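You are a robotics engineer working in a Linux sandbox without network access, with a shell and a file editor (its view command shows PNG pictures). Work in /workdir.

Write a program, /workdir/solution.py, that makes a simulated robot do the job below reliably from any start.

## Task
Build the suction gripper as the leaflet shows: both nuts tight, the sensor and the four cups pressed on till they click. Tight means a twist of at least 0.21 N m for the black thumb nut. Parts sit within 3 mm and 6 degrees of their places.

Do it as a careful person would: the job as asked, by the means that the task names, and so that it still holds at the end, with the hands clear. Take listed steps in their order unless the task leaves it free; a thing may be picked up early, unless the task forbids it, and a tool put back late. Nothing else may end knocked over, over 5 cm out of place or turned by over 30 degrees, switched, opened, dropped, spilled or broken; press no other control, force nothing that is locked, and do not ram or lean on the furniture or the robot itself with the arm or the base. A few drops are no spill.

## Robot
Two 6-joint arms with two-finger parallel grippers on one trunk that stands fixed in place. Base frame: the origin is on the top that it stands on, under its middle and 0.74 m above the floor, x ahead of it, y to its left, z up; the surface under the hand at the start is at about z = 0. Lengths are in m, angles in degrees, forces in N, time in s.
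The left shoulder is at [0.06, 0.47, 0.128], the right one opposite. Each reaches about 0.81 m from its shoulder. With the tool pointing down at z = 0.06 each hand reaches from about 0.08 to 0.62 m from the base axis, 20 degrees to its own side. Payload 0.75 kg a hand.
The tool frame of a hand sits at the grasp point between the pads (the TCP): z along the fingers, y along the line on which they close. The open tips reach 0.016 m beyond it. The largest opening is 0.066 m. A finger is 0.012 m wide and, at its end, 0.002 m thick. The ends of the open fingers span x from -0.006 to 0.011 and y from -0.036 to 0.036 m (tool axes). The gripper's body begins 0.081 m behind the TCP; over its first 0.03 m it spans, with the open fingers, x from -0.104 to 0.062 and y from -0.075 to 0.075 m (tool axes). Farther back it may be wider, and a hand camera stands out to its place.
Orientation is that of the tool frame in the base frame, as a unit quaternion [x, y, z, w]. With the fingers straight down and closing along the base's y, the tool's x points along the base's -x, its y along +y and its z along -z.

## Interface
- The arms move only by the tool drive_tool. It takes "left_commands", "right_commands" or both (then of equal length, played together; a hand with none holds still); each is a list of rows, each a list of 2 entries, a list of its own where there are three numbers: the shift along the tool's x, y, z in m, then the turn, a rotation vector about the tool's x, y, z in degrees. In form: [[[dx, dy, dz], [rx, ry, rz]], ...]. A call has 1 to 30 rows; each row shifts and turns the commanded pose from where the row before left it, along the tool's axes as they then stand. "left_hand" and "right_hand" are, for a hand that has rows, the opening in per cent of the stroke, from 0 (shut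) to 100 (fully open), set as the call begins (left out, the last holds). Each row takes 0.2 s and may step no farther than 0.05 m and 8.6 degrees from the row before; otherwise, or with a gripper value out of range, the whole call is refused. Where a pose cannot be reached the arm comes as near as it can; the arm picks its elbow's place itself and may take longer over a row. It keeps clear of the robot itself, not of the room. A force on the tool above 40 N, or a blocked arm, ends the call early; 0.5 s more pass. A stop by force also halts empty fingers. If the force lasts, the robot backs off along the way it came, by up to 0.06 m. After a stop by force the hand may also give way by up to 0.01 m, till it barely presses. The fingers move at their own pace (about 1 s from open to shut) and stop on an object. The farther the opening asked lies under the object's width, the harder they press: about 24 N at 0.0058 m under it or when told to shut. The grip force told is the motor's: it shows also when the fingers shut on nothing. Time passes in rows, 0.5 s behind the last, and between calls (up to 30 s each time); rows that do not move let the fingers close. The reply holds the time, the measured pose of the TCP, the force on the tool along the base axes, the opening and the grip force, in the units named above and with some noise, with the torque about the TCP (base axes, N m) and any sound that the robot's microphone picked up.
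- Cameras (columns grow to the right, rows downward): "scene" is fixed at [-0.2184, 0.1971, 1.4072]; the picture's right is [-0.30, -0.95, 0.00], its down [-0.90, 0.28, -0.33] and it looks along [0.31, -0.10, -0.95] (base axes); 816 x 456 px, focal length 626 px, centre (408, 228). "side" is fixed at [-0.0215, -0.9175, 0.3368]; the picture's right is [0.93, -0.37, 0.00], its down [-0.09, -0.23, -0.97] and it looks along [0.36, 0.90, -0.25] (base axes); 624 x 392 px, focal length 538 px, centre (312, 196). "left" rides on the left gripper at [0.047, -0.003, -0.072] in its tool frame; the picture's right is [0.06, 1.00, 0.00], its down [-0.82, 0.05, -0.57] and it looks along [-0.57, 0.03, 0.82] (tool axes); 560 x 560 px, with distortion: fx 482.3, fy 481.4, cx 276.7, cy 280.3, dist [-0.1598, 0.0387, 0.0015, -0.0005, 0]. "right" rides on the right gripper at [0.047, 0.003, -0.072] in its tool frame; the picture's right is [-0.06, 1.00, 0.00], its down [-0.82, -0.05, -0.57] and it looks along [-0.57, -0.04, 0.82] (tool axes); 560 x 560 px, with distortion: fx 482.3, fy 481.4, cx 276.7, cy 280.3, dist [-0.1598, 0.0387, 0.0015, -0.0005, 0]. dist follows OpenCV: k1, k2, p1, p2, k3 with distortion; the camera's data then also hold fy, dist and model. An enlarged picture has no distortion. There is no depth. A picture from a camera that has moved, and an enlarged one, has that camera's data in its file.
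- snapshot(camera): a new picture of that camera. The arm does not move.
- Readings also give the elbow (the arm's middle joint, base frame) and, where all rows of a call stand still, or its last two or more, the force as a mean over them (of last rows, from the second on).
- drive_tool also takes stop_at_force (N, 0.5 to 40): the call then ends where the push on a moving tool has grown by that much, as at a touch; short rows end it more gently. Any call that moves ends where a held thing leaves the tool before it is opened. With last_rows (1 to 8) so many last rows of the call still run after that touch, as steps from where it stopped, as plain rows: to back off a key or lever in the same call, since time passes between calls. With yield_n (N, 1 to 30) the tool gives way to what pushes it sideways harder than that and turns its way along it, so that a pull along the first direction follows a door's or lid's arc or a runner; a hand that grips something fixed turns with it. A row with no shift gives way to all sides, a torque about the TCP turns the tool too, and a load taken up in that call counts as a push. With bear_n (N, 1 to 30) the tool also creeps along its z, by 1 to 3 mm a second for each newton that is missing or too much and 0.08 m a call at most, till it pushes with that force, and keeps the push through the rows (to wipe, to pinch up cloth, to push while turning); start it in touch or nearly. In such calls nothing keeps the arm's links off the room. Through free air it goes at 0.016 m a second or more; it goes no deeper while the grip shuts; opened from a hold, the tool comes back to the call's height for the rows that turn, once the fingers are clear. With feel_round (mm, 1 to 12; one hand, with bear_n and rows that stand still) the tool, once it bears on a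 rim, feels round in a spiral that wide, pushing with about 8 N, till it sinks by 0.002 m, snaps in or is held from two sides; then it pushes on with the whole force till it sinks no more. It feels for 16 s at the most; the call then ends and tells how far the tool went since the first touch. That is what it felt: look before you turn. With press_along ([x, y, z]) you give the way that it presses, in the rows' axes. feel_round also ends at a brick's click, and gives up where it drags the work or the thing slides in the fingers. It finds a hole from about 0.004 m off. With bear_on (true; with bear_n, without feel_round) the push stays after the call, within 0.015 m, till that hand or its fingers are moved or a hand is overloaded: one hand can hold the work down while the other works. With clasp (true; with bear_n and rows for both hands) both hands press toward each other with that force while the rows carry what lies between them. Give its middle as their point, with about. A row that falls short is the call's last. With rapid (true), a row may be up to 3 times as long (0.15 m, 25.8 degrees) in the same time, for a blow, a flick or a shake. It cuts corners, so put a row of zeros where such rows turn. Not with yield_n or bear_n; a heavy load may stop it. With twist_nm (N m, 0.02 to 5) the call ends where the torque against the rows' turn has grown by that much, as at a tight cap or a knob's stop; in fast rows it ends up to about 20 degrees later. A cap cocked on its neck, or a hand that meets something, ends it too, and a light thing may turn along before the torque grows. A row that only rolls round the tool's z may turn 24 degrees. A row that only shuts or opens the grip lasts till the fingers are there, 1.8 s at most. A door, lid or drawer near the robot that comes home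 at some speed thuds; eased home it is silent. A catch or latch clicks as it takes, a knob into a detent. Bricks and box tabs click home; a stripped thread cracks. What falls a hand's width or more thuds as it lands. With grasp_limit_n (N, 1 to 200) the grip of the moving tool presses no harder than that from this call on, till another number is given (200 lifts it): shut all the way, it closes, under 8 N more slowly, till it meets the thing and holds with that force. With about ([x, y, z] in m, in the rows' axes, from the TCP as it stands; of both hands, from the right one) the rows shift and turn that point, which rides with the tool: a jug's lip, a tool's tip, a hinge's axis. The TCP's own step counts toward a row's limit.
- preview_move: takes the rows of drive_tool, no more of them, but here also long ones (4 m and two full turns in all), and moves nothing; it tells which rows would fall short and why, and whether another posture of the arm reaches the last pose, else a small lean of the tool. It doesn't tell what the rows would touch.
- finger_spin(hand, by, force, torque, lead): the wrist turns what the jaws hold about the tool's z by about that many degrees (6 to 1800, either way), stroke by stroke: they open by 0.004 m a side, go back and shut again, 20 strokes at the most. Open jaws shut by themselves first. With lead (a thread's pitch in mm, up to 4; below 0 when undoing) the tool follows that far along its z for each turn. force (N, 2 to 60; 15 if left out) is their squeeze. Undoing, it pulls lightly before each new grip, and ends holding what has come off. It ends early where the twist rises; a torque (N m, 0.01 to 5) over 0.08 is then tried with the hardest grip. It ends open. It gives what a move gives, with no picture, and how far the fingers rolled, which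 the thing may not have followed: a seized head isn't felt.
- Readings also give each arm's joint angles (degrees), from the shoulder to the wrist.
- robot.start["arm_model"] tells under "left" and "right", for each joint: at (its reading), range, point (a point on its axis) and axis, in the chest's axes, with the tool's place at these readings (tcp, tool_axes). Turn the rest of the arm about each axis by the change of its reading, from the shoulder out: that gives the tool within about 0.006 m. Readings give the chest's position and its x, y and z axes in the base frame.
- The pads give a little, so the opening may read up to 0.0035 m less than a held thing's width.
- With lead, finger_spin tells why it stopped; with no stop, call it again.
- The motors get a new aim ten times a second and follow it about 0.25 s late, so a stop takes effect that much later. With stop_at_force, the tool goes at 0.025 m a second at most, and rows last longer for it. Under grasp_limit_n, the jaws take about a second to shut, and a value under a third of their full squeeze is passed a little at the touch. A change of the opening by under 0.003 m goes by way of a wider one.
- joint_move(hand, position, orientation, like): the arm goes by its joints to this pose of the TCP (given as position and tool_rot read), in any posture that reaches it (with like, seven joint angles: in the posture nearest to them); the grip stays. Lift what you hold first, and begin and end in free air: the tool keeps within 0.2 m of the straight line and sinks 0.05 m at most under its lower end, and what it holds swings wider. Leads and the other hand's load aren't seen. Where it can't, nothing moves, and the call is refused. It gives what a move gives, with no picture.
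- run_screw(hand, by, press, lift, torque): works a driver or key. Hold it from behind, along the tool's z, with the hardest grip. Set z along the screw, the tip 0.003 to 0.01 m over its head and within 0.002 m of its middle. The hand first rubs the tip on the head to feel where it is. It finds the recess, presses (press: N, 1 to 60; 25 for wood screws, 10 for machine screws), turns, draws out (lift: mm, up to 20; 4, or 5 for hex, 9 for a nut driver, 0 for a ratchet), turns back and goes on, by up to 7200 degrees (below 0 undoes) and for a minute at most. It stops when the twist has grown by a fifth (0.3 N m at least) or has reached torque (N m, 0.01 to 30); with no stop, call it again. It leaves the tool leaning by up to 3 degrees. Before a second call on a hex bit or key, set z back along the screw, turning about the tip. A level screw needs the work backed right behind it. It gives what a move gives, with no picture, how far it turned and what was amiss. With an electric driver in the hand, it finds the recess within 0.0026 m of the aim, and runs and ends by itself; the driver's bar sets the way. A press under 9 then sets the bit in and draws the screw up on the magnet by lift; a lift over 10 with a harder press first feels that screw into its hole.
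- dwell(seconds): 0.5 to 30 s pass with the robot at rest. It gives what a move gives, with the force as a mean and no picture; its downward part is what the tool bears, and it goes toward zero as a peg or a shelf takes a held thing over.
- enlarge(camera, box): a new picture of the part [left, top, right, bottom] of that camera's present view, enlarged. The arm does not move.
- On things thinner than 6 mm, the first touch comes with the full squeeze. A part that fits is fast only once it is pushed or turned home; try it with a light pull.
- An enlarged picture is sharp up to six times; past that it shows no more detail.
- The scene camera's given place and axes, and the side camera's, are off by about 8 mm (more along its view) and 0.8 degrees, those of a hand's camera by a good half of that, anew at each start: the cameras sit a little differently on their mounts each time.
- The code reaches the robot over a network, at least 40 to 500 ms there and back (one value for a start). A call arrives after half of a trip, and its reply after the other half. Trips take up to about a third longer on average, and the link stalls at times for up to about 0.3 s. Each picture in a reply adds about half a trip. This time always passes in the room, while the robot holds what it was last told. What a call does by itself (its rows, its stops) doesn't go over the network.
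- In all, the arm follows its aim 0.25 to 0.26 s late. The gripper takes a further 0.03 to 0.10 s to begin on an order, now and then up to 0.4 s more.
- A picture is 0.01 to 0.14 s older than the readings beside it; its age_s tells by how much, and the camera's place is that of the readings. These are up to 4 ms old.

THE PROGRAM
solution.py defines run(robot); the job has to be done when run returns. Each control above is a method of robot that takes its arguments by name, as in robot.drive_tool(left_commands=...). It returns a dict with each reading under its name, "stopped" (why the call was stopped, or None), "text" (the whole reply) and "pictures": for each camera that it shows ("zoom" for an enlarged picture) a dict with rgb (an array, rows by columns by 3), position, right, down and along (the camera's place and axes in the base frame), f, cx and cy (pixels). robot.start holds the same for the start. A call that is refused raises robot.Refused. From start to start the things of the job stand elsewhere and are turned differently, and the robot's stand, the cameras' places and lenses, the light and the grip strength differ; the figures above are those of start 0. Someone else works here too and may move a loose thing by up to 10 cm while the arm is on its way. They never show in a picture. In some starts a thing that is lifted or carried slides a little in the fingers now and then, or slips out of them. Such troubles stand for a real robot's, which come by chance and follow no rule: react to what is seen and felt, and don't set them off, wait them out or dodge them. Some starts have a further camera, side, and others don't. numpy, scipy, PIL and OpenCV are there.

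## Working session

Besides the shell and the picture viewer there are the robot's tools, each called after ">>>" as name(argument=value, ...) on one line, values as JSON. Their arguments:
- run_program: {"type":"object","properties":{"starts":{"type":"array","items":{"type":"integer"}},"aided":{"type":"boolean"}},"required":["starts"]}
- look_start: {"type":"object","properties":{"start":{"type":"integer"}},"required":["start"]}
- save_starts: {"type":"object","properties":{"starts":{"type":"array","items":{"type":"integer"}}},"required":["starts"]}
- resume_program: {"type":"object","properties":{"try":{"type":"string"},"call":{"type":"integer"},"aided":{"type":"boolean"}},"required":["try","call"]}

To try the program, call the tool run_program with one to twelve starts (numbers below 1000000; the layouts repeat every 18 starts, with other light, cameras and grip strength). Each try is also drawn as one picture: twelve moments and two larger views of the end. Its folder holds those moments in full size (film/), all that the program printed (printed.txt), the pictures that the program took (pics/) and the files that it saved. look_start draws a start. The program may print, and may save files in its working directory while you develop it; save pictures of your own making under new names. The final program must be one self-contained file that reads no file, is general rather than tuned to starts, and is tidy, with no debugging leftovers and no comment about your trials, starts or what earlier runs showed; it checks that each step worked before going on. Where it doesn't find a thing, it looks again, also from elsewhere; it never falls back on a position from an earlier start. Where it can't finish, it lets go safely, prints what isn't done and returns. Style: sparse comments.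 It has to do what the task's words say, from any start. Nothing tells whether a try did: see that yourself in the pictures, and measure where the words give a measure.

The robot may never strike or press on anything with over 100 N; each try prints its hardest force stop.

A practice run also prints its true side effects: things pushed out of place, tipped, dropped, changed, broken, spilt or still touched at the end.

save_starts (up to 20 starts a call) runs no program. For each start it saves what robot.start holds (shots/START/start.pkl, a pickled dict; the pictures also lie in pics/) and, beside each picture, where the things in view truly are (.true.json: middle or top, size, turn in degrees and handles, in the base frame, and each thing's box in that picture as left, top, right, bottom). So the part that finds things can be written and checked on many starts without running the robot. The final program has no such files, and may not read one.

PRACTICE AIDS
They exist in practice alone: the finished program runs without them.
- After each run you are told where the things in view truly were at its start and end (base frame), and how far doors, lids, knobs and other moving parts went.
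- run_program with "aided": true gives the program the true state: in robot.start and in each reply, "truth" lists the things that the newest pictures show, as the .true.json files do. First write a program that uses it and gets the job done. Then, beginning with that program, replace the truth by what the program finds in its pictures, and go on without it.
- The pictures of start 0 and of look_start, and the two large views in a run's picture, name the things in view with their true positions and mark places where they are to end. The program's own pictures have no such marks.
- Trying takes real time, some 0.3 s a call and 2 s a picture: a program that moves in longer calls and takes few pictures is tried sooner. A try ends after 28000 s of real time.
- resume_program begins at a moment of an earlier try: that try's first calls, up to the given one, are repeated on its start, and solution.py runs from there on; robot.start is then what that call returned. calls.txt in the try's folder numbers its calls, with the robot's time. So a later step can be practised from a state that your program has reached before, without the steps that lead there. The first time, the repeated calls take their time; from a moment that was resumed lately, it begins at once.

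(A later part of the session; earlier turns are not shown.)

```bash
cd /workdir; ls -la . dev runs; wc -l dev/*.py; cat dev/p0_head.py dev/p1_geom.py dev/p2_models.py
```

```text
.:
total 36
drwxr-xr-x  7 agent agent 4096 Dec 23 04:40 .
drwxr-xr-x 22 root  root  4096 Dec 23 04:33 ..
drwxr-xr-x  2 agent agent 4096 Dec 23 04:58 dev
drwxr-xr-x  2 agent agent 4096 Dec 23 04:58 pics
drwxr-xr-x 13 agent agent 4096 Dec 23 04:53 runs
drwxr-xr-x 20 agent agent 4096 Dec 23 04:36 shots
-rw-r--r--  1 agent agent  368 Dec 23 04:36 show_truth.py
-rw-r--r--  1 agent agent 2373 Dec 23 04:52 solution.py
drwxr-xr-x  3 agent agent 4096 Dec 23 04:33 start0

dev:
total 432
drwxr-xr-x 2 agent agent  4096 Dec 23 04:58 .
drwxr-xr-x 7 agent agent  4096 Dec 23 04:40 ..
-rw-r--r-- 1 agent agent  2682 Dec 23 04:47 T1.pkl
-rw-r--r-- 1 agent agent  1176 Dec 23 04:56 cal1.py
-rw-r--r-- 1 agent agent   864 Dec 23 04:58 cal2.py
-rw-r--r-- 1 agent agent 57371 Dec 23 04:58 cal_0.pkl
-rw-r--r-- 1 agent agent 60003 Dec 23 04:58 cal_12.pkl
-rw-r--r-- 1 agent agent 60003 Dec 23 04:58 cal_14.pkl
-rw-r--r-- 1 agent agent 60003 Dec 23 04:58 cal_15.pkl
-rw-r--r-- 1 agent agent 57377 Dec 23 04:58 cal_16.pkl
-rw-r--r-- 1 agent agent 53423 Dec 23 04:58 cal_6.pkl
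-rw-r--r-- 1 agent agent  1558 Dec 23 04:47 geo1.py
-rw-r--r-- 1 agent agent  4115 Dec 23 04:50 geo2.py
-rw-r--r-- 1 agent agent  1690 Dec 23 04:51 kin0.py
-rw-r--r-- 1 agent agent   774 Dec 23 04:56 lib.py
-rw-r--r-- 1 agent agent   466 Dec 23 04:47 p0_head.py
-rw-r--r-- 1 agent agent  5888 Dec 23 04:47 p1_geom.py
-rw-r--r-- 1 agent agent   987 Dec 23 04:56 p2_models.py
-rw-r--r-- 1 agent agent  9196 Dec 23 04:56 p3_vision.py
-rw-r--r-- 1 agent agent   821 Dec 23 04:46 util.py
-rw-r--r-- 1 agent agent  3869 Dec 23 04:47 v0.py

runs:
total 52
drwxr-xr-x 13 agent agent 4096 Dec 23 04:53 .
drwxr-xr-x  7 agent agent 4096 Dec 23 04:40 ..
drwxr-xr-x  4 agent agent 4096 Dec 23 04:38 002_start0
drwxr-xr-x  4 agent agent 4096 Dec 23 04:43 003_start0
drwxr-xr-x  4 agent agent 4096 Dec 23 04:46 004_start0
drwxr-xr-x  4 agent agent 4096 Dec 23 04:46 004_start2
drwxr-xr-x  4 agent agent 4096 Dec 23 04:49 005_start0
drwxr-xr-x  4 agent agent 4096 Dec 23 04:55 006_start0
drwxr-xr-x  4 agent agent 4096 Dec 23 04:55 006_start12
drwxr-xr-x  4 agent agent 4096 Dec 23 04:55 006_start14
drwxr-xr-x  4 agent agent 4096 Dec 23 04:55 006_start15
drwxr-xr-x  4 agent agent 4096 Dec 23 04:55 006_start16
drwxr-xr-x  4 agent agent 4096 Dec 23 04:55 006_start6
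   19 dev/cal1.py
   14 dev/cal2.py
   27 dev/geo1.py
   68 dev/geo2.py
   29 dev/kin0.py
   15 dev/lib.py
   15 dev/p0_head.py
  169 dev/p1_geom.py
   24 dev/p2_models.py
  174 dev/p3_vision.py
   15 dev/util.py
   69 dev/v0.py
  638 total
"""Builds the suction gripper of the leaflet: cross arms, thumb nuts, sensor, springs, cups.

Parts are found in the scene camera, measured in the hand cameras by fitting edge models, and moved
with a friction- and sag-compensated joint model that the same pictures keep calibrated.
"""
import itertools

import cv2
import numpy as np
from scipy import ndimage, optimize
from scipy.spatial.transform import Rotation

MM = 0.001
DEG = np.pi / 180
X, Y, Z = np.eye(3)


# ---------------------------------------------------------------- geometry

def unit(v):
    return v / np.maximum(np.linalg.norm(v, axis=-1, keepdims=True), 1e-12)


def turn(vector):
    return cv2.Rodrigues(np.asarray(vector, float))[0]


def turn_vector(R):
    return Rotation.from_matrix(R).as_rotvec()


def pose(R=None, p=(0, 0, 0)):
    T = np.eye(4)
    if R is not None:
        T[:3, :3] = R
    T[:3, 3] = p
    return T


def shift(x=0.0, y=0.0, z=0.0):
    return pose(p=(x, y, z))


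def inverse(T):
    return pose(T[:3, :3].T, -T[:3, :3].T @ T[:3, 3])


def apply(T, points):
    return np.asarray(points) @ T[:3, :3].T + T[:3, 3]


def nudge(T, x, about=None):
    """T shifted by x[:3] and turned by x[3:] about a point, all in the outer frame."""
    about = T[:3, 3] if about is None else about
    R = turn(x[3:6])
    return pose(R, about - R @ about + x[:3]) @ T


def difference(A, B):
    """The nudge that takes B to A."""
    return np.r_[A[:3, 3] - B[:3, 3], turn_vector(A[:3, :3] @ B[:3, :3].T)]


def heading(angle):
    return np.array([np.cos(angle), np.sin(angle), 0.0])


def bearing(v):
    return np.arctan2(v[1], v[0])


def wrap(angle, period=2 * np.pi):
    return (angle + period / 2) % period - period / 2


def angle_between(a, b):
    return np.arccos(np.clip(unit(a) @ unit(b), -1, 1))


class Solids:
    """Convex solids, each the intersection of half-spaces n.p <= d."""

    def __init__(self, planes=()):
        self.planes = list(planes)

    def moved(self, T):
        return Solids(plane @ inverse(T) for plane in self.planes)

    def __add__(self, other):
        return Solids(self.planes + other.planes)

    def table(self):
        sizes = [len(p) for p in self.planes]
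        return np.vstack(self.planes), np.cumsum([0] + sizes[:-1])

    def distance(self, points):
        """A lower bound of each point's distance; below zero inside."""
        if not self.planes:
            return np.full(len(points), np.inf)
        planes, starts = self.table()
        return np.maximum.reduceat(planes[:, :3] @ points.T + planes[:, 3:], starts).min(0)

    def hide(self, eye, points, slack=0.25 * MM):
        if not self.planes or not len(points):
            return np.zeros(len(points), bool)
        planes, starts = self.table()
        height = (planes[:, :3] @ eye + planes[:, 3] + slack)[:, None].astype(np.float32)
        rate = planes[:, :3].astype(np.float32) @ (points - eye).T.astype(np.float32)
        rate[rate == 0] = 1e-12
        t = -height / rate
        enter = np.maximum.reduceat(np.where(rate < 0, t, 0), starts)
        leave = np.minimum.reduceat(np.where(rate > 0, t, 1), starts)
        return (np.maximum(enter, 0) < np.minimum(leave, 1)).any(0)


def box_planes(lo, hi):
    return np.vstack([np.c_[np.eye(3), -np.array(hi)], np.c_[-np.eye(3), np.array(lo)]])


def cone_planes(x, y, r0, z0, r1, z1, sides=16):
    a = np.arange(sides) * 2 * np.pi / sides
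    slope = (r1 - r0) / (z1 - z0)
    n = np.c_[np.cos(a), np.sin(a), np.full(sides, -slope)]
    d = (r0 - slope * z0) - max(r0, r1) * (1 - np.cos(np.pi / sides)) + n[:, 0] * x + n[:, 1] * y
    walls = np.c_[n, -d] / np.hypot(1, slope)
    return np.vstack([walls, [0, 0, 1, -z1], [0, 0, -1, z0]])


class Model:
    """The edges and solids of a rigid thing; its measures are given in mm."""

    def __init__(self, spacing=2.0):
        self.spacing = spacing
        self.points = np.zeros((0, 3))
        self.tangents = np.zeros((0, 3))
        self.flanks = []
        self.solids = Solids()

    def add(self, points, tangents):
        self.points = np.vstack([self.points, points * MM])
        self.tangents = np.vstack([self.tangents, np.broadcast_to(tangents, points.shape)])

    def line(self, a, b):
        a, b = np.array(a, float), np.array(b, float)
        n = max(1, round(np.linalg.norm(b - a) / self.spacing))
        self.add(a + np.outer((np.arange(n) + 0.5) / n, b - a), unit(b - a))

    def ring(self, r, z, x=0, y=0):
        n = max(10, round(2 * np.pi * r / self.spacing))
        a = np.arange(n) * 2 * np.pi / n
        c, s = np.cos(a), np.sin(a)
        self.add(np.c_[x + r * c, y + r * s, z + 0 * a], np.c_[-s, c, 0 * a])

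    def box(self, lo, hi, edges=True):
        self.solids.planes.append(box_planes(np.array(lo) * MM, np.array(hi) * MM))
        corners = list(itertools.product(*zip(lo, hi)))
        for a, b in itertools.combinations(corners, 2):
            if edges and sum(i != j for i, j in zip(a, b)) == 1:
                self.line(a, b)

    def lathe(self, profile, x=0, y=0, rings=None, sides=16):
        """A turned solid through the (radius, height) points of the profile."""
        for (r0, z0), (r1, z1) in zip(profile, profile[1:]):
            if z1 > z0:
                flank = np.array([x, y, r0, z0, r1, z1]) * MM
                self.flanks.append(flank)
                self.solids.planes.append(cone_planes(*flank, sides))
        for i in range(len(profile)) if rings is None else rings:
            self.ring(*profile[i], x, y)

    def outline(self, eye):
        """Edge points and their tangents as seen from eye, hidden ones included."""
        points, tangents = [self.points], [self.tangents]
        for x, y, r0, z0, r1, z1 in self.flanks:
            away = eye[:2] - (x, y)
            cosine = (r0 + (r1 - r0) * (eye[2] - z0) / (z1 - z0)) / max(np.hypot(*away), 1e-9)
            if abs(cosine) < 1:
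                n = max(1, round((z1 - z0) / MM / self.spacing))
                for side in (-1, 1):
                    out = heading(bearing(away) + side * np.arccos(cosine))
                    a, b = r0 * out + (x, y, z0), r1 * out + (x, y, z1)
                    points.append(a + np.outer((np.arange(n) + 0.5) / n, b - a))
                    tangents.append(np.tile(unit(b - a), (n, 1)))
        return np.vstack(points), np.vstack(tangents)


# ---------------------------------------------------------------- the things

def body_model(spacing=2.5):
    m = Model(spacing)
    m.lathe([(70, 0), (70, 16.5)], sides=40)
    m.lathe([(30, 16.5), (30, 39)], rings=[0])
    m.box((-99.8, -24.7, 39), (99.8, 24.7, 59))
    m.lathe([(12, 59), (12, 73)])
    m.ring(6.4, 73)
    for k in range(6):
        m.ring(7.1, 18.2, *54 * heading((30 + 60 * k) * DEG)[:2])
    for side in (-1, 1):
        m.lathe([(3.8, 59), (3.8, 87)], 70 * side, rings=[], sides=8)
        m.ring(3.1, 87, 70 * side)
        for foot, way in ((53.5, -1), (86.5, 1)):
            section = [(foot + way * dx, 59 + dz) for dx, dz in ((0, 0), (0, 4), (2, 6), (8, 6), (8, 0))]
            for x, z in section:
                m.line((side * x, -24.7, z), (side * x, 24.7, z))
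            for (x, z) in section[1:3]:
                lo, hi = sorted((side * x, side * section[3][0]))
                m.box((lo, -24.7, 59), (hi, 24.7, z), edges=False)
    return m
```

```bash
cd /workdir; cat dev/p3_vision.py dev/lib.py dev/util.py dev/kin0.py dev/cal2.py; cat solution.py
```

```text
# ---------------------------------------------------------------- pictures

class View:
    """One picture, with the means to match model edges in it."""

    def __init__(self, picture):
        self.rgb = picture["rgb"]
        self.size = np.array(self.rgb.shape[1::-1])
        self.focal = np.array([picture["f"], picture.get("fy", picture["f"])])
        self.centre = np.array([picture["cx"], picture["cy"]]) - 0.5
        self.distortion = np.array(picture.get("dist", np.zeros(5)), float)
        u, _, v = np.linalg.svd(np.c_[picture["right"], picture["down"], picture["along"]])
        self.stated = pose(u @ v, picture["position"])
        self.camera = self.stated
        self.lab = cv2.GaussianBlur(cv2.cvtColor(self.rgb.astype(np.float32) / 255, cv2.COLOR_RGB2Lab), (0, 0), 0.8)
        self.gx = cv2.Sobel(self.lab, cv2.CV_32F, 1, 0, scale=1 / 8)
        self.gy = cv2.Sobel(self.lab, cv2.CV_32F, 0, 1, scale=1 / 8)
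        self.free = np.ones(self.rgb.shape[:2], bool)
        self.spectra = {}

    def project(self, points):
        """Pixels of points given in the camera's frame."""
        x, y = (points[:, :2] / np.maximum(points[:, 2:], MM)).T
        k1, k2, p1, p2, _ = self.distortion
        r = np.minimum(x * x + y * y, 1.2)
        k = 1 + k1 * r + k2 * r * r
        return np.c_[x * k + 2 * p1 * x * y + p2 * (r + 2 * x * x),
                     y * k + p1 * (r + 2 * y * y) + 2 * p2 * x * y] * self.focal + self.centre

    def pixels(self, points):
        return self.project(apply(inverse(self.camera), np.atleast_2d(points)))

    def rays(self, pixels):
        """Directions in the camera's frame, with a depth of one."""
        pixels = np.atleast_2d(pixels)
        rays = np.c_[(pixels - self.centre) / self.focal, np.ones(len(pixels))]
        for _ in range(6 if self.distortion.any() else 0):
            rays[:, :2] += (pixels - self.project(rays)) / self.focal
        return rays

    def on_level(self, pixels, height):
        rays = self.rays(pixels) @ self.camera[:3, :3].T
        return self.camera[:3, 3] + rays * (height - self.camera[2, 3]) / np.minimum(rays[:, 2:], -0.05)

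    def shows(self, pixels, margin=3):
        inside = ((pixels > margin) & (pixels < self.size - 1 - margin)).all(1)
        u, v = np.where(inside[:, None], pixels, 0).round().astype(int).T
        return inside & self.free[v, u]

    def visible(self, model, T, blockers=None):
        """Points and tangents of the model's edges that show when it is at T in the camera's frame."""
        eye = inverse(T)[:3, 3]
        points, tangents = model.outline(eye)
        seen = apply(T, points)
        keep = self.shows(self.project(seen)) & (seen[:, 2] > 0.01)
        keep[keep] = ~model.solids.hide(eye, points[keep])
        if blockers:
            keep[keep] = ~blockers.hide(np.zeros(3), seen[keep])
        return points[keep], tangents[keep]

    def normals(self, T, points, tangents):
        pixels = self.project(apply(T, points))
        along = unit(self.project(apply(T, points + 1e-4 * tangents)) - pixels)
        return pixels, along[:, ::-1] * (1, -1)

    def edges_near(self, pixels, normals, reach):
        """Offsets and strengths of the edges that cross each normal."""
        steps = np.arange(-reach - 1, reach + 1.5)
        u, v = np.moveaxis(pixels[:, None] + normals[:, None] * steps[:, None], 2, 0).astype(np.float32)
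        gx, gy = (cv2.remap(g, u, v, cv2.INTER_LINEAR) for g in (self.gx, self.gy))
        nx, ny = normals.T[:, :, None, None].astype(np.float32)
        across = np.sqrt(np.square(gx * nx + gy * ny).sum(2))
        along = np.sqrt(np.square(gx * ny - gy * nx).sum(2))[:, 1:-1]
        before, here, after = across[:, :-2], across[:, 1:-1], across[:, 2:]
        peak = (here >= before) & (here > after) & (here > 0.7) & (along < 0.6 * here)
        offsets = steps[1:-1] + 0.5 * (before - after) / np.minimum(before - 2 * here + after, -1e-6)
        return np.where(peak, offsets, 0), np.where(peak, here / (here + 2.5), 0)

    def shift_scores(self, pixels, normals, step, reach):
        """How well the edges agree with the picture for every shift, in steps of so many pixels."""
        if step not in self.spectra:
            xx, yy, xy = (self.gx ** 2).sum(2), (self.gy ** 2).sum(2), (self.gx * self.gy).sum(2)
            field = np.dstack([xx - yy, 2 * xy]) * (self.free / (xx + yy + 6))[..., None].astype(np.float32)
            field = cv2.GaussianBlur(field, (0, 0), 0.7 * step)[::step, ::step]
            self.spectra[step] = np.ascontiguousarray(field)
        field = self.spectra[step]
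        cells = (pixels / step).round().astype(int)
        lo, r = cells.min(0), int(np.ceil(reach / step))
        template = np.zeros((*(cells.max(0) - lo + 1)[::-1], 2), np.float32)
        nx, ny = normals.T
        np.add.at(template, tuple((cells - lo).T[::-1]), np.c_[nx * nx - ny * ny, 2 * nx * ny])
        move = np.float32([[1, 0, r - lo[0]], [0, 1, r - lo[1]]])
        window = cv2.warpAffine(field, move, tuple(int(n) + 2 * r for n in template.shape[1::-1]),
                                flags=cv2.INTER_NEAREST)
        return cv2.matchTemplate(window, template, cv2.TM_CCORR) / len(pixels)


class Match:
    """A model fitted to a picture: its pose in the camera's frame and how well the edges bear it out."""

    def __init__(self, T, x, information, support, count):
        self.T, self.x, self.information, self.support, self.count = T, x, information, support, count
        self.score = support - 0.004 * (x @ x)


def slopes(view, T, modes, points):
    """Pixel motion of the points for a unit of each mode, a nudge in the camera's frame."""
    seen = apply(T, points)
    base = view.project(seen)
    return np.stack([view.project(seen + 1e-3 * (m[:3] + np.cross(m[3:], seen - T[:3, 3]))) - base
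                     for m in modes.T], 2) * 1e3


def refine(view, edges, T, modes, x, widths):
    """Pulls the edge points onto the picture's edges within ever narrower widths."""
    prior = np.eye(len(x))
    for width in widths:
        now = nudge(T, modes @ x)
        pixels, normals = view.normals(now, *edges)
        J = np.einsum("nik,ni->nk", slopes(view, now, modes, edges[0]), normals)
        offsets, strengths = view.edges_near(pixels, normals, int(2.5 * width + 1.5))
        change = np.zeros(len(x))
        for _ in range(4):
            miss = offsets - (J @ change)[:, None]
            likely = strengths * np.exp(-0.5 * (miss / width) ** 2)
            share = likely / (likely.sum(1, keepdims=True) + 0.15) / (width ** 2 + 3)
            information = J.T @ (J * share.sum(1, keepdims=True))
            change += np.linalg.solve(information + prior, J.T @ (share * miss).sum(1) - x - change)
        x = x + change
    return Match(nudge(T, modes @ x), x, information, likely.max(1).mean(), len(pixels))


def locate(view, model, T, modes, blockers=None):
    """Finds the model near the pose T; each column of modes is one standard deviation of that pose."""
    edges = view.visible(model, T, blockers)
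    count = modes.shape[1]
    if len(edges[0]) < 12:
        return Match(T, np.zeros(count), np.zeros((count, count)), 0.0, 0)
    J = slopes(view, T, modes, edges[0])
    slide = J.mean(0)
    spread = slide @ slide.T + np.eye(2)
    bend = (J - slide).reshape(-1, count) / np.sqrt(len(J))
    to_modes = np.linalg.solve(slide.T @ slide + 4 * bend.T @ bend + np.eye(count), slide.T)
    bends = np.linalg.svd(bend, compute_uv=False)
    step = 2 if bends[0] < 4 else 3
    reach = min(3 * np.sqrt(np.linalg.eigvalsh(spread)[1]) + step, 150)
    rng = np.random.default_rng(0)
    guesses = []
    for trial in range(int(min(np.prod(1 + bends / 2.5), 40))):
        x = rng.normal(size=count) * (trial > 0)
        x -= to_modes @ slide @ x
        scores = view.shift_scores(*view.normals(nudge(T, modes @ x), *edges), step, reach)
        moves = (np.indices(scores.shape)[::-1].reshape(2, -1).T - len(scores) // 2) * step
        scores = scores.ravel() - 0.004 * (moves @ np.linalg.inv(spread) * moves).sum(1)
        for _ in range(2):
            best = scores.argmax()
            guesses.append((scores[best], x + to_modes @ moves[best]))
            scores[np.abs(moves - moves[best]).max(1) < 2.5 * step] = -1
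    guesses.sort(key=lambda guess: -guess[0])
    few = tuple(e[::1 + len(e) // 350] for e in edges)
    match = max((refine(view, few, T, modes, x, (3, 2, 1.3)) for _, x in guesses[:5]), key=lambda m: m.score)
    for scale in (5, 3):
        # Leave a wrong local fit along the directions that the picture pins least.
        values, vectors = np.linalg.eigh(match.information + np.eye(count))
        kicks = [side * vectors[:, k] * min(3 * scale / np.sqrt(values[k]), 1.5)
                 for k in range(min(count, 3)) for side in (-1, 1)]
        match = max([match] + [refine(view, few, T, modes, match.x + kick, (2, 1.3)) for kick in kicks],
                    key=lambda m: m.score)
    edges = view.visible(model, match.T, blockers)
    if len(edges[0]) < 12:
        return Match(T, np.zeros(count), np.zeros((count, count)), 0.0, 0)
    return refine(view, edges, T, modes, match.x, (1.5, 1.0))
import os
os.environ['OMP_NUM_THREADS']='1'; os.environ['OPENBLAS_NUM_THREADS']='1'
import glob,pickle,time,sys,json
for _f in sorted(glob.glob('/workdir/dev/p[0-9]_*.py')): exec(compile(open(_f).read(),_f,'exec'))
cv2.setNumThreads(1)
from util import sheet,crop
np.set_printoptions(suppress=True,linewidth=200,precision=2)
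def draw(v,items,scale=1,img=None,col=(255,0,0),blockers=None):
    img=cv2.resize(v.rgb,None,fx=scale,fy=scale,interpolation=cv2.INTER_CUBIC) if img is None else img
    for model,T in items:
        P,t=v.visible(model,T,blockers)
        if len(P):
            for u in (v.project(apply(T,P))+0.5)*scale-0.5: cv2.circle(img,tuple(int(a) for a in (u*16).round()),12 if scale<2 else 16,col,-1,cv2.LINE_AA,4)
    return img
U6=np.repeat([MM,DEG],3)
import numpy as np, cv2, pickle
def proj(p,P):
    P=np.atleast_2d(P)-p['position']
    X=np.stack([P@p['right'],P@p['down'],P@p['along']],1)
    x=X[:,0]/X[:,2]; y=X[:,1]/X[:,2]
    if 'dist' in p:
        k1,k2,p1,p2,k3=p['dist']; r=x*x+y*y; s=1+k1*r+k2*r*r
        x,y=x*s+2*p1*x*y+p2*(r+2*x*x),y*s+p1*(r+2*y*y)+2*p2*x*y
    return np.stack([p['f']*x+p['cx'],p.get('fy',p['f'])*y+p['cy']],1)
def sheet(ims,name,cols=4,size=None):
    ims=[cv2.resize(i,size,interpolation=cv2.INTER_CUBIC if size[0]>i.shape[1] else cv2.INTER_AREA) if size else i for i in ims]
    while len(ims)%cols: ims.append(ims[0]*0)
    cv2.imwrite('/workdir/pics/'+name+'.png',np.vstack([np.hstack(ims[i:i+cols]) for i in range(0,len(ims),cols)])[:,:,::-1])
def crop(im,c,h):
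    return cv2.getRectSubPix(im,(2*h,2*h),(float(c[0]),float(c[1])))
from v0 import *
def Rz(a): return turn(Z*a)
def Ry(a): return turn(Y*a)
L1,D1,L2,L3=0.30585,np.arctan2(0.05955,0.3),0.3,0.1997
def fk(th,sh):
    A=Rz(th[0]); B=A@Ry(th[1]+th[2]); R=B@Rz(th[3])@Ry(th[4])@Rz(th[5])
    return pose(R,sh+L1*(A@Ry(th[1]+D1))[:,2]+L2*B[:,2]+L3*R[:,2])
def jac(th,sh):
    T=fk(th,sh); return np.stack([difference(fk(th+1e-6*e,sh),T)/1e-6 for e in np.eye(6)],1)
def ik(T,th,sh):
    th=th.copy()
    for i in range(8): th+=np.linalg.lstsq(jac(th,sh),difference(T,fk(th,sh)),rcond=1e-4)[0]
    return th
def read(r,h):
    s=-1 if h=='left' else 1
    q=np.radians(np.delete(r[h+'_joint angles'],2))*[s,1,1,s,1,s]
    return q,pose(Rotation.from_quat(r[h+'_tool_rot']).as_matrix(),r[h+'_position']),np.array([0.06,-0.47*s,0.1279])
if __name__=='__main__':
    np.set_printoptions(suppress=True,linewidth=200,precision=2)
    for s in (0,5,9):
        st=pickle.load(open(f'../shots/{s}/start.pkl','rb')); print(st['chest position'],st['chest axes'],st['arm_model']['left']['point'][1],st['arm_model']['right']['point'][1],st['arm_model']['left']['range'])
    for run in('003_start0','004_start2'):
      L=pickle.load(open(f'../runs/{run}/log.pkl','rb')); last={h:read(L[0][3],h)[0] for h in('left','right')}; c=0
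      for n,t,k,r in L:
        if n=='joint_move' and c<22:
            c+=1
            h=k['hand']; q,T,sh=read(r,h); Tc=pose(Rotation.from_quat(k['orientation']).as_matrix(),k['position'])
            qc=ik(Tc,q,sh); tau=jac(q,sh).T@np.r_[r[h+'_force'],r[h+'_torque']]
            print(h[0],'fkerr',difference(T,fk(q,sh))[:3]/MM,'q',np.round(q/DEG),'dir',np.sign(np.round((q-last[h])/DEG)).astype(int),'qc-q',(qc-q)/DEG,'tau',tau); last[h]=q
from lib import *
from kin0 import read,fk
for s in (0,6,12,14,15,16):
    out=pickle.load(open(f'cal_{s}.pkl','rb')); L=pickle.load(open(f'../runs/006_start{s}/log.pkl','rb'))
    idx=[i for i,l in enumerate(L) if l[1]=='view']
    for o,i in zip(out,idx):
        o['r']={a:b for a,b in L[i-1][3].items() if a not in('pictures','text','truth')}
        if s not in(0,12): continue
        if s!=0 and o['prev']!='joint_move': continue
        if s==0 and o['h']=='right':continue
        q,T,sh=read(o['r'],o['h']); C=o['TB']@inverse(o['T']); d=difference(C,o['stated'])
        A=turn(Z*q[0]).T; M=inverse(T)@o['stated']
        print(s,o['h'][0],o['prev'][0],round(o['sup'],2),np.round(q/DEG).astype(int),np.round(np.r_[A@d[:3],A@d[3:]]/U6,1),'mount',np.round(M[:3,3]/MM,1),np.round(turn_vector(M[:3,:3])/DEG,1))
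    pickle.dump(out,open(f'cal_{s}.pkl','wb'))
import numpy as np, cv2, time, pickle
from scipy.spatial.transform import Rotation as Rot
LOG=[]
def ori(yaw,tilt=0):
    return Rot.from_euler('z',yaw,degrees=True)*Rot.from_quat([0,1,0,0])*Rot.from_euler('y',-tilt,degrees=True)
def run(robot):
    rng=np.random.default_rng(1)
    def call(name,tag='',**k):
        try: r=getattr(robot,name)(**k)
        except robot.Refused as e:
            print('refused',name,k,e); return None
        LOG.append((name,tag,k,r))
        if r['stopped']: print(r['stopped'])
        return r
    LOG.append(('start','',{},robot.start))
    def jm(h,p,R,like=None):
        return call('joint_move',hand=h,position=list(map(float,p)),orientation=R.as_quat().tolist())
    park=lambda h,s: jm(h,[0.3,0.3*s,0.27],ori(-35*s))
    for h,s in (('left',1),('right',-1)):
        p=np.array(robot.start[h+'_position']); 
        park(h,s)
    B=np.array([t['centre'] for t in robot.start['truth'] if t['name']=='gripper body'][0]); B[2]=0.045
    for h,s in (('left',1),('right',-1)):
        sh=np.array([0.06,0.47*s]); hd=np.degrees(np.arctan2(*(B[:2]-sh)[::-1]))
        for dy,tilt,dist in [(0,0,0.23),(0,0,0.28),(40,0,0.24),(-40,0,0.24),(75,0,0.26),(-75,0,0.26),(0,20,0.25),(45,25,0.25),(-45,25,0.25),(0,-15,0.25),(0,0,0.23)]:
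            yaw=hd+dy; a=np.radians(yaw); e=np.radians(55-tilt+12)
            cam=B+dist*np.array([-np.cos(a)*np.cos(e),-np.sin(a)*np.cos(e),np.sin(e)])
            R=ori(yaw,tilt); p=cam-R.apply([0.047,0,-0.072])
            w=p-0.2*R.apply([0,0,1])
            if np.linalg.norm(w-[*sh,0.128])>0.595 or np.linalg.norm(w[:2]-sh)<0.3: continue
            if jm(h,p,R): call('snapshot',camera=h,tag='view')
        for d in ([0,0.006,0],[0,-0.006,0],[0,-0.006,0],[0,0.006,0],[0.008,0,0],[-0.016,0,0],[0.008,0,0.012],[0,0,-0.024]):
            call('drive_tool',**{h+'_commands':[[d,[0,0,0]]]}); call('snapshot',camera=h,tag='view')
        for d in (2,-4):
            call('drive_tool',**{h+'_commands':[[[0,0,0],[0,0,d]]]}); call('snapshot',camera=h,tag='view')
        for d in (2,-4):
            call('drive_tool',**{h+'_commands':[[[0,0,0],[d,0,0]]]}); call('snapshot',camera=h,tag='view')
        park(h,s)
        for o in (60,20,100):
            call('drive_tool',**{h+'_commands':[[[0,0,0],[0,0,0]]]*4,h+'_hand':o}); call('snapshot',camera=h,tag='fing')
    pickle.dump(LOG,open('log.pkl','wb'))
```

View /workdir/start0/pics/000_scene.png

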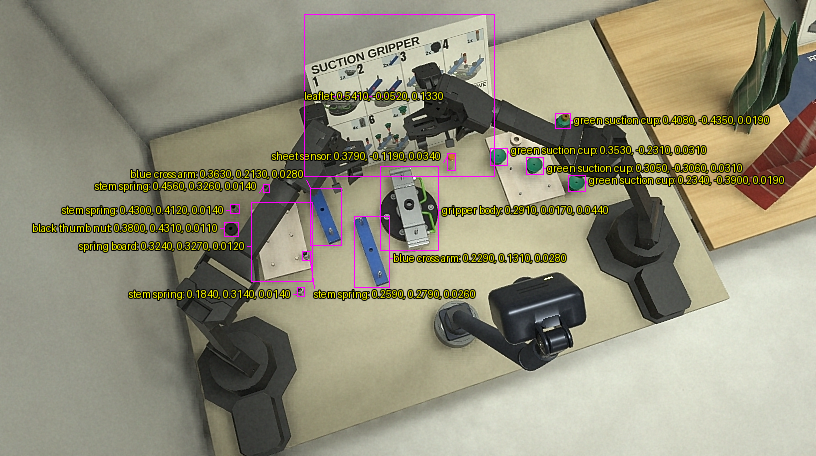

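```bash
cd /workdir; ls pics; python3 -c "
import json
t=json.load(open('shots/0/pics/000_scene.true.json'))
for x in (t if isinstance(t,list) else t['things']): print(x)
" | cut -c1-260
```

```text
a.png
b.png
cal0.png
cal12.png
cal14.png
cal15.png
cal16.png
cal6.png
m0.png
m1.png
m2.png
{'name': 'gripper body', 'centre': [0.291, 0.017, 0.044], 'size': [0.2, 0.14, 0.087], 'yaw': -5.0, 'tilt': 0, 'foot_top_z': [0.0, 0.087], 'box': [380, 166, 438, 250]}
{'name': 'blue cross arm', 'centre': [0.229, 0.131, 0.028], 'size': [0.03, 0.17, 0.055], 'yaw': -89.0, 'tilt': 0, 'foot_top_z': [0.0, 0.055], 'box': [354, 216, 389, 287]}
{'name': 'blue cross arm', 'centre': [0.363, 0.213, 0.028], 'size': [0.03, 0.17, 0.055], 'yaw': -86.0, 'tilt': 0, 'foot_top_z': [0.0, 0.055], 'box': [310, 188, 341, 245]}
{'name': 'stem spring', 'centre': [0.43, 0.412, 0.014], 'size': [0.015, 0.015, 0.028], 'yaw': 62.0, 'tilt': 0, 'foot_top_z': [0.0, 0.028], 'box': [230, 204, 239, 213]}
{'name': 'stem spring', 'centre': [0.456, 0.326, 0.014], 'size': [0.015, 0.015, 0.028], 'yaw': -109.0, 'tilt': 0, 'foot_top_z': [0.0, 0.028], 'box': [263, 184, 269, 192]}
{'name': 'stem spring', 'centre': [0.259, 0.279, 0.026], 'size': [0.015, 0.015, 0.028], 'yaw': 18.0, 'tilt': 0, 'foot_top_z': [0.012, 0.04], 'box': [302, 251, 310, 260]}
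{'name': 'stem spring', 'centre': [0.184, 0.314, 0.014], 'size': [0.015, 0.015, 0.028], 'yaw': 28.0, 'tilt': 0, 'foot_top_z': [0.0, 0.028], 'box': [297, 287, 304, 296]}
{'name': 'black thumb nut', 'centre': [0.491, 0.257, 0.011], 'size': [0.03, 0.03, 0.022], 'yaw': 106.0, 'tilt': 0, 'foot_top_z': [0.0, 0.022]}
{'name': 'black thumb nut', 'centre': [0.38, 0.431, 0.011], 'size': [0.03, 0.03, 0.022], 'yaw': -101.0, 'tilt': 0, 'foot_top_z': [0.0, 0.022], 'box': [224, 222, 238, 236]}
{'name': 'green suction cup', 'centre': [0.305, -0.306, 0.031], 'size': [0.04, 0.04, 0.037], 'yaw': -120.0, 'tilt': 0, 'foot_top_z': [0.012, 0.049], 'box': [526, 157, 543, 174]}
{'name': 'green suction cup', 'centre': [0.234, -0.39, 0.019], 'size': [0.04, 0.04, 0.037], 'yaw': -124.0, 'tilt': 0, 'foot_top_z': [0.0, 0.037], 'box': [568, 175, 585, 191]}
{'name': 'green suction cup', 'centre': [0.408, -0.435, 0.019], 'size': [0.04, 0.04, 0.037], 'yaw': -173.0, 'tilt': 180, 'foot_top_z': [0.0, 0.037], 'box': [555, 113, 570, 128]}
{'name': 'green suction cup', 'centre': [0.353, -0.231, 0.031], 'size': [0.04, 0.04, 0.037], 'yaw': -77.0, 'tilt': 0, 'foot_top_z': [0.012, 0.049], 'box': [490, 148, 507, 165]}
{'name': 'sheet sensor', 'centre': [0.379, -0.119, 0.034], 'size': [0.018, 0.018, 0.068], 'yaw': -78.0, 'tilt': 0, 'foot_top_z': [0.0, 0.068], 'box': [447, 153, 455, 170]}
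{'name': 'leaflet', 'centre': [0.541, -0.052, 0.133], 'size': [0.42, 0.193, 0.265], 'yaw': -89.0, 'tilt': 0, 'foot_top_z': [0.0, 0.265], 'box': [304, 14, 494, 176]}
{'name': 'spring board', 'centre': [0.324, 0.327, 0.012], 'size': [0.11, 0.18, 0.024], 'yaw': -93.0, 'tilt': 0, 'foot_top_z': [0.0, 0.024], 'box': [251, 202, 312, 281]}
```

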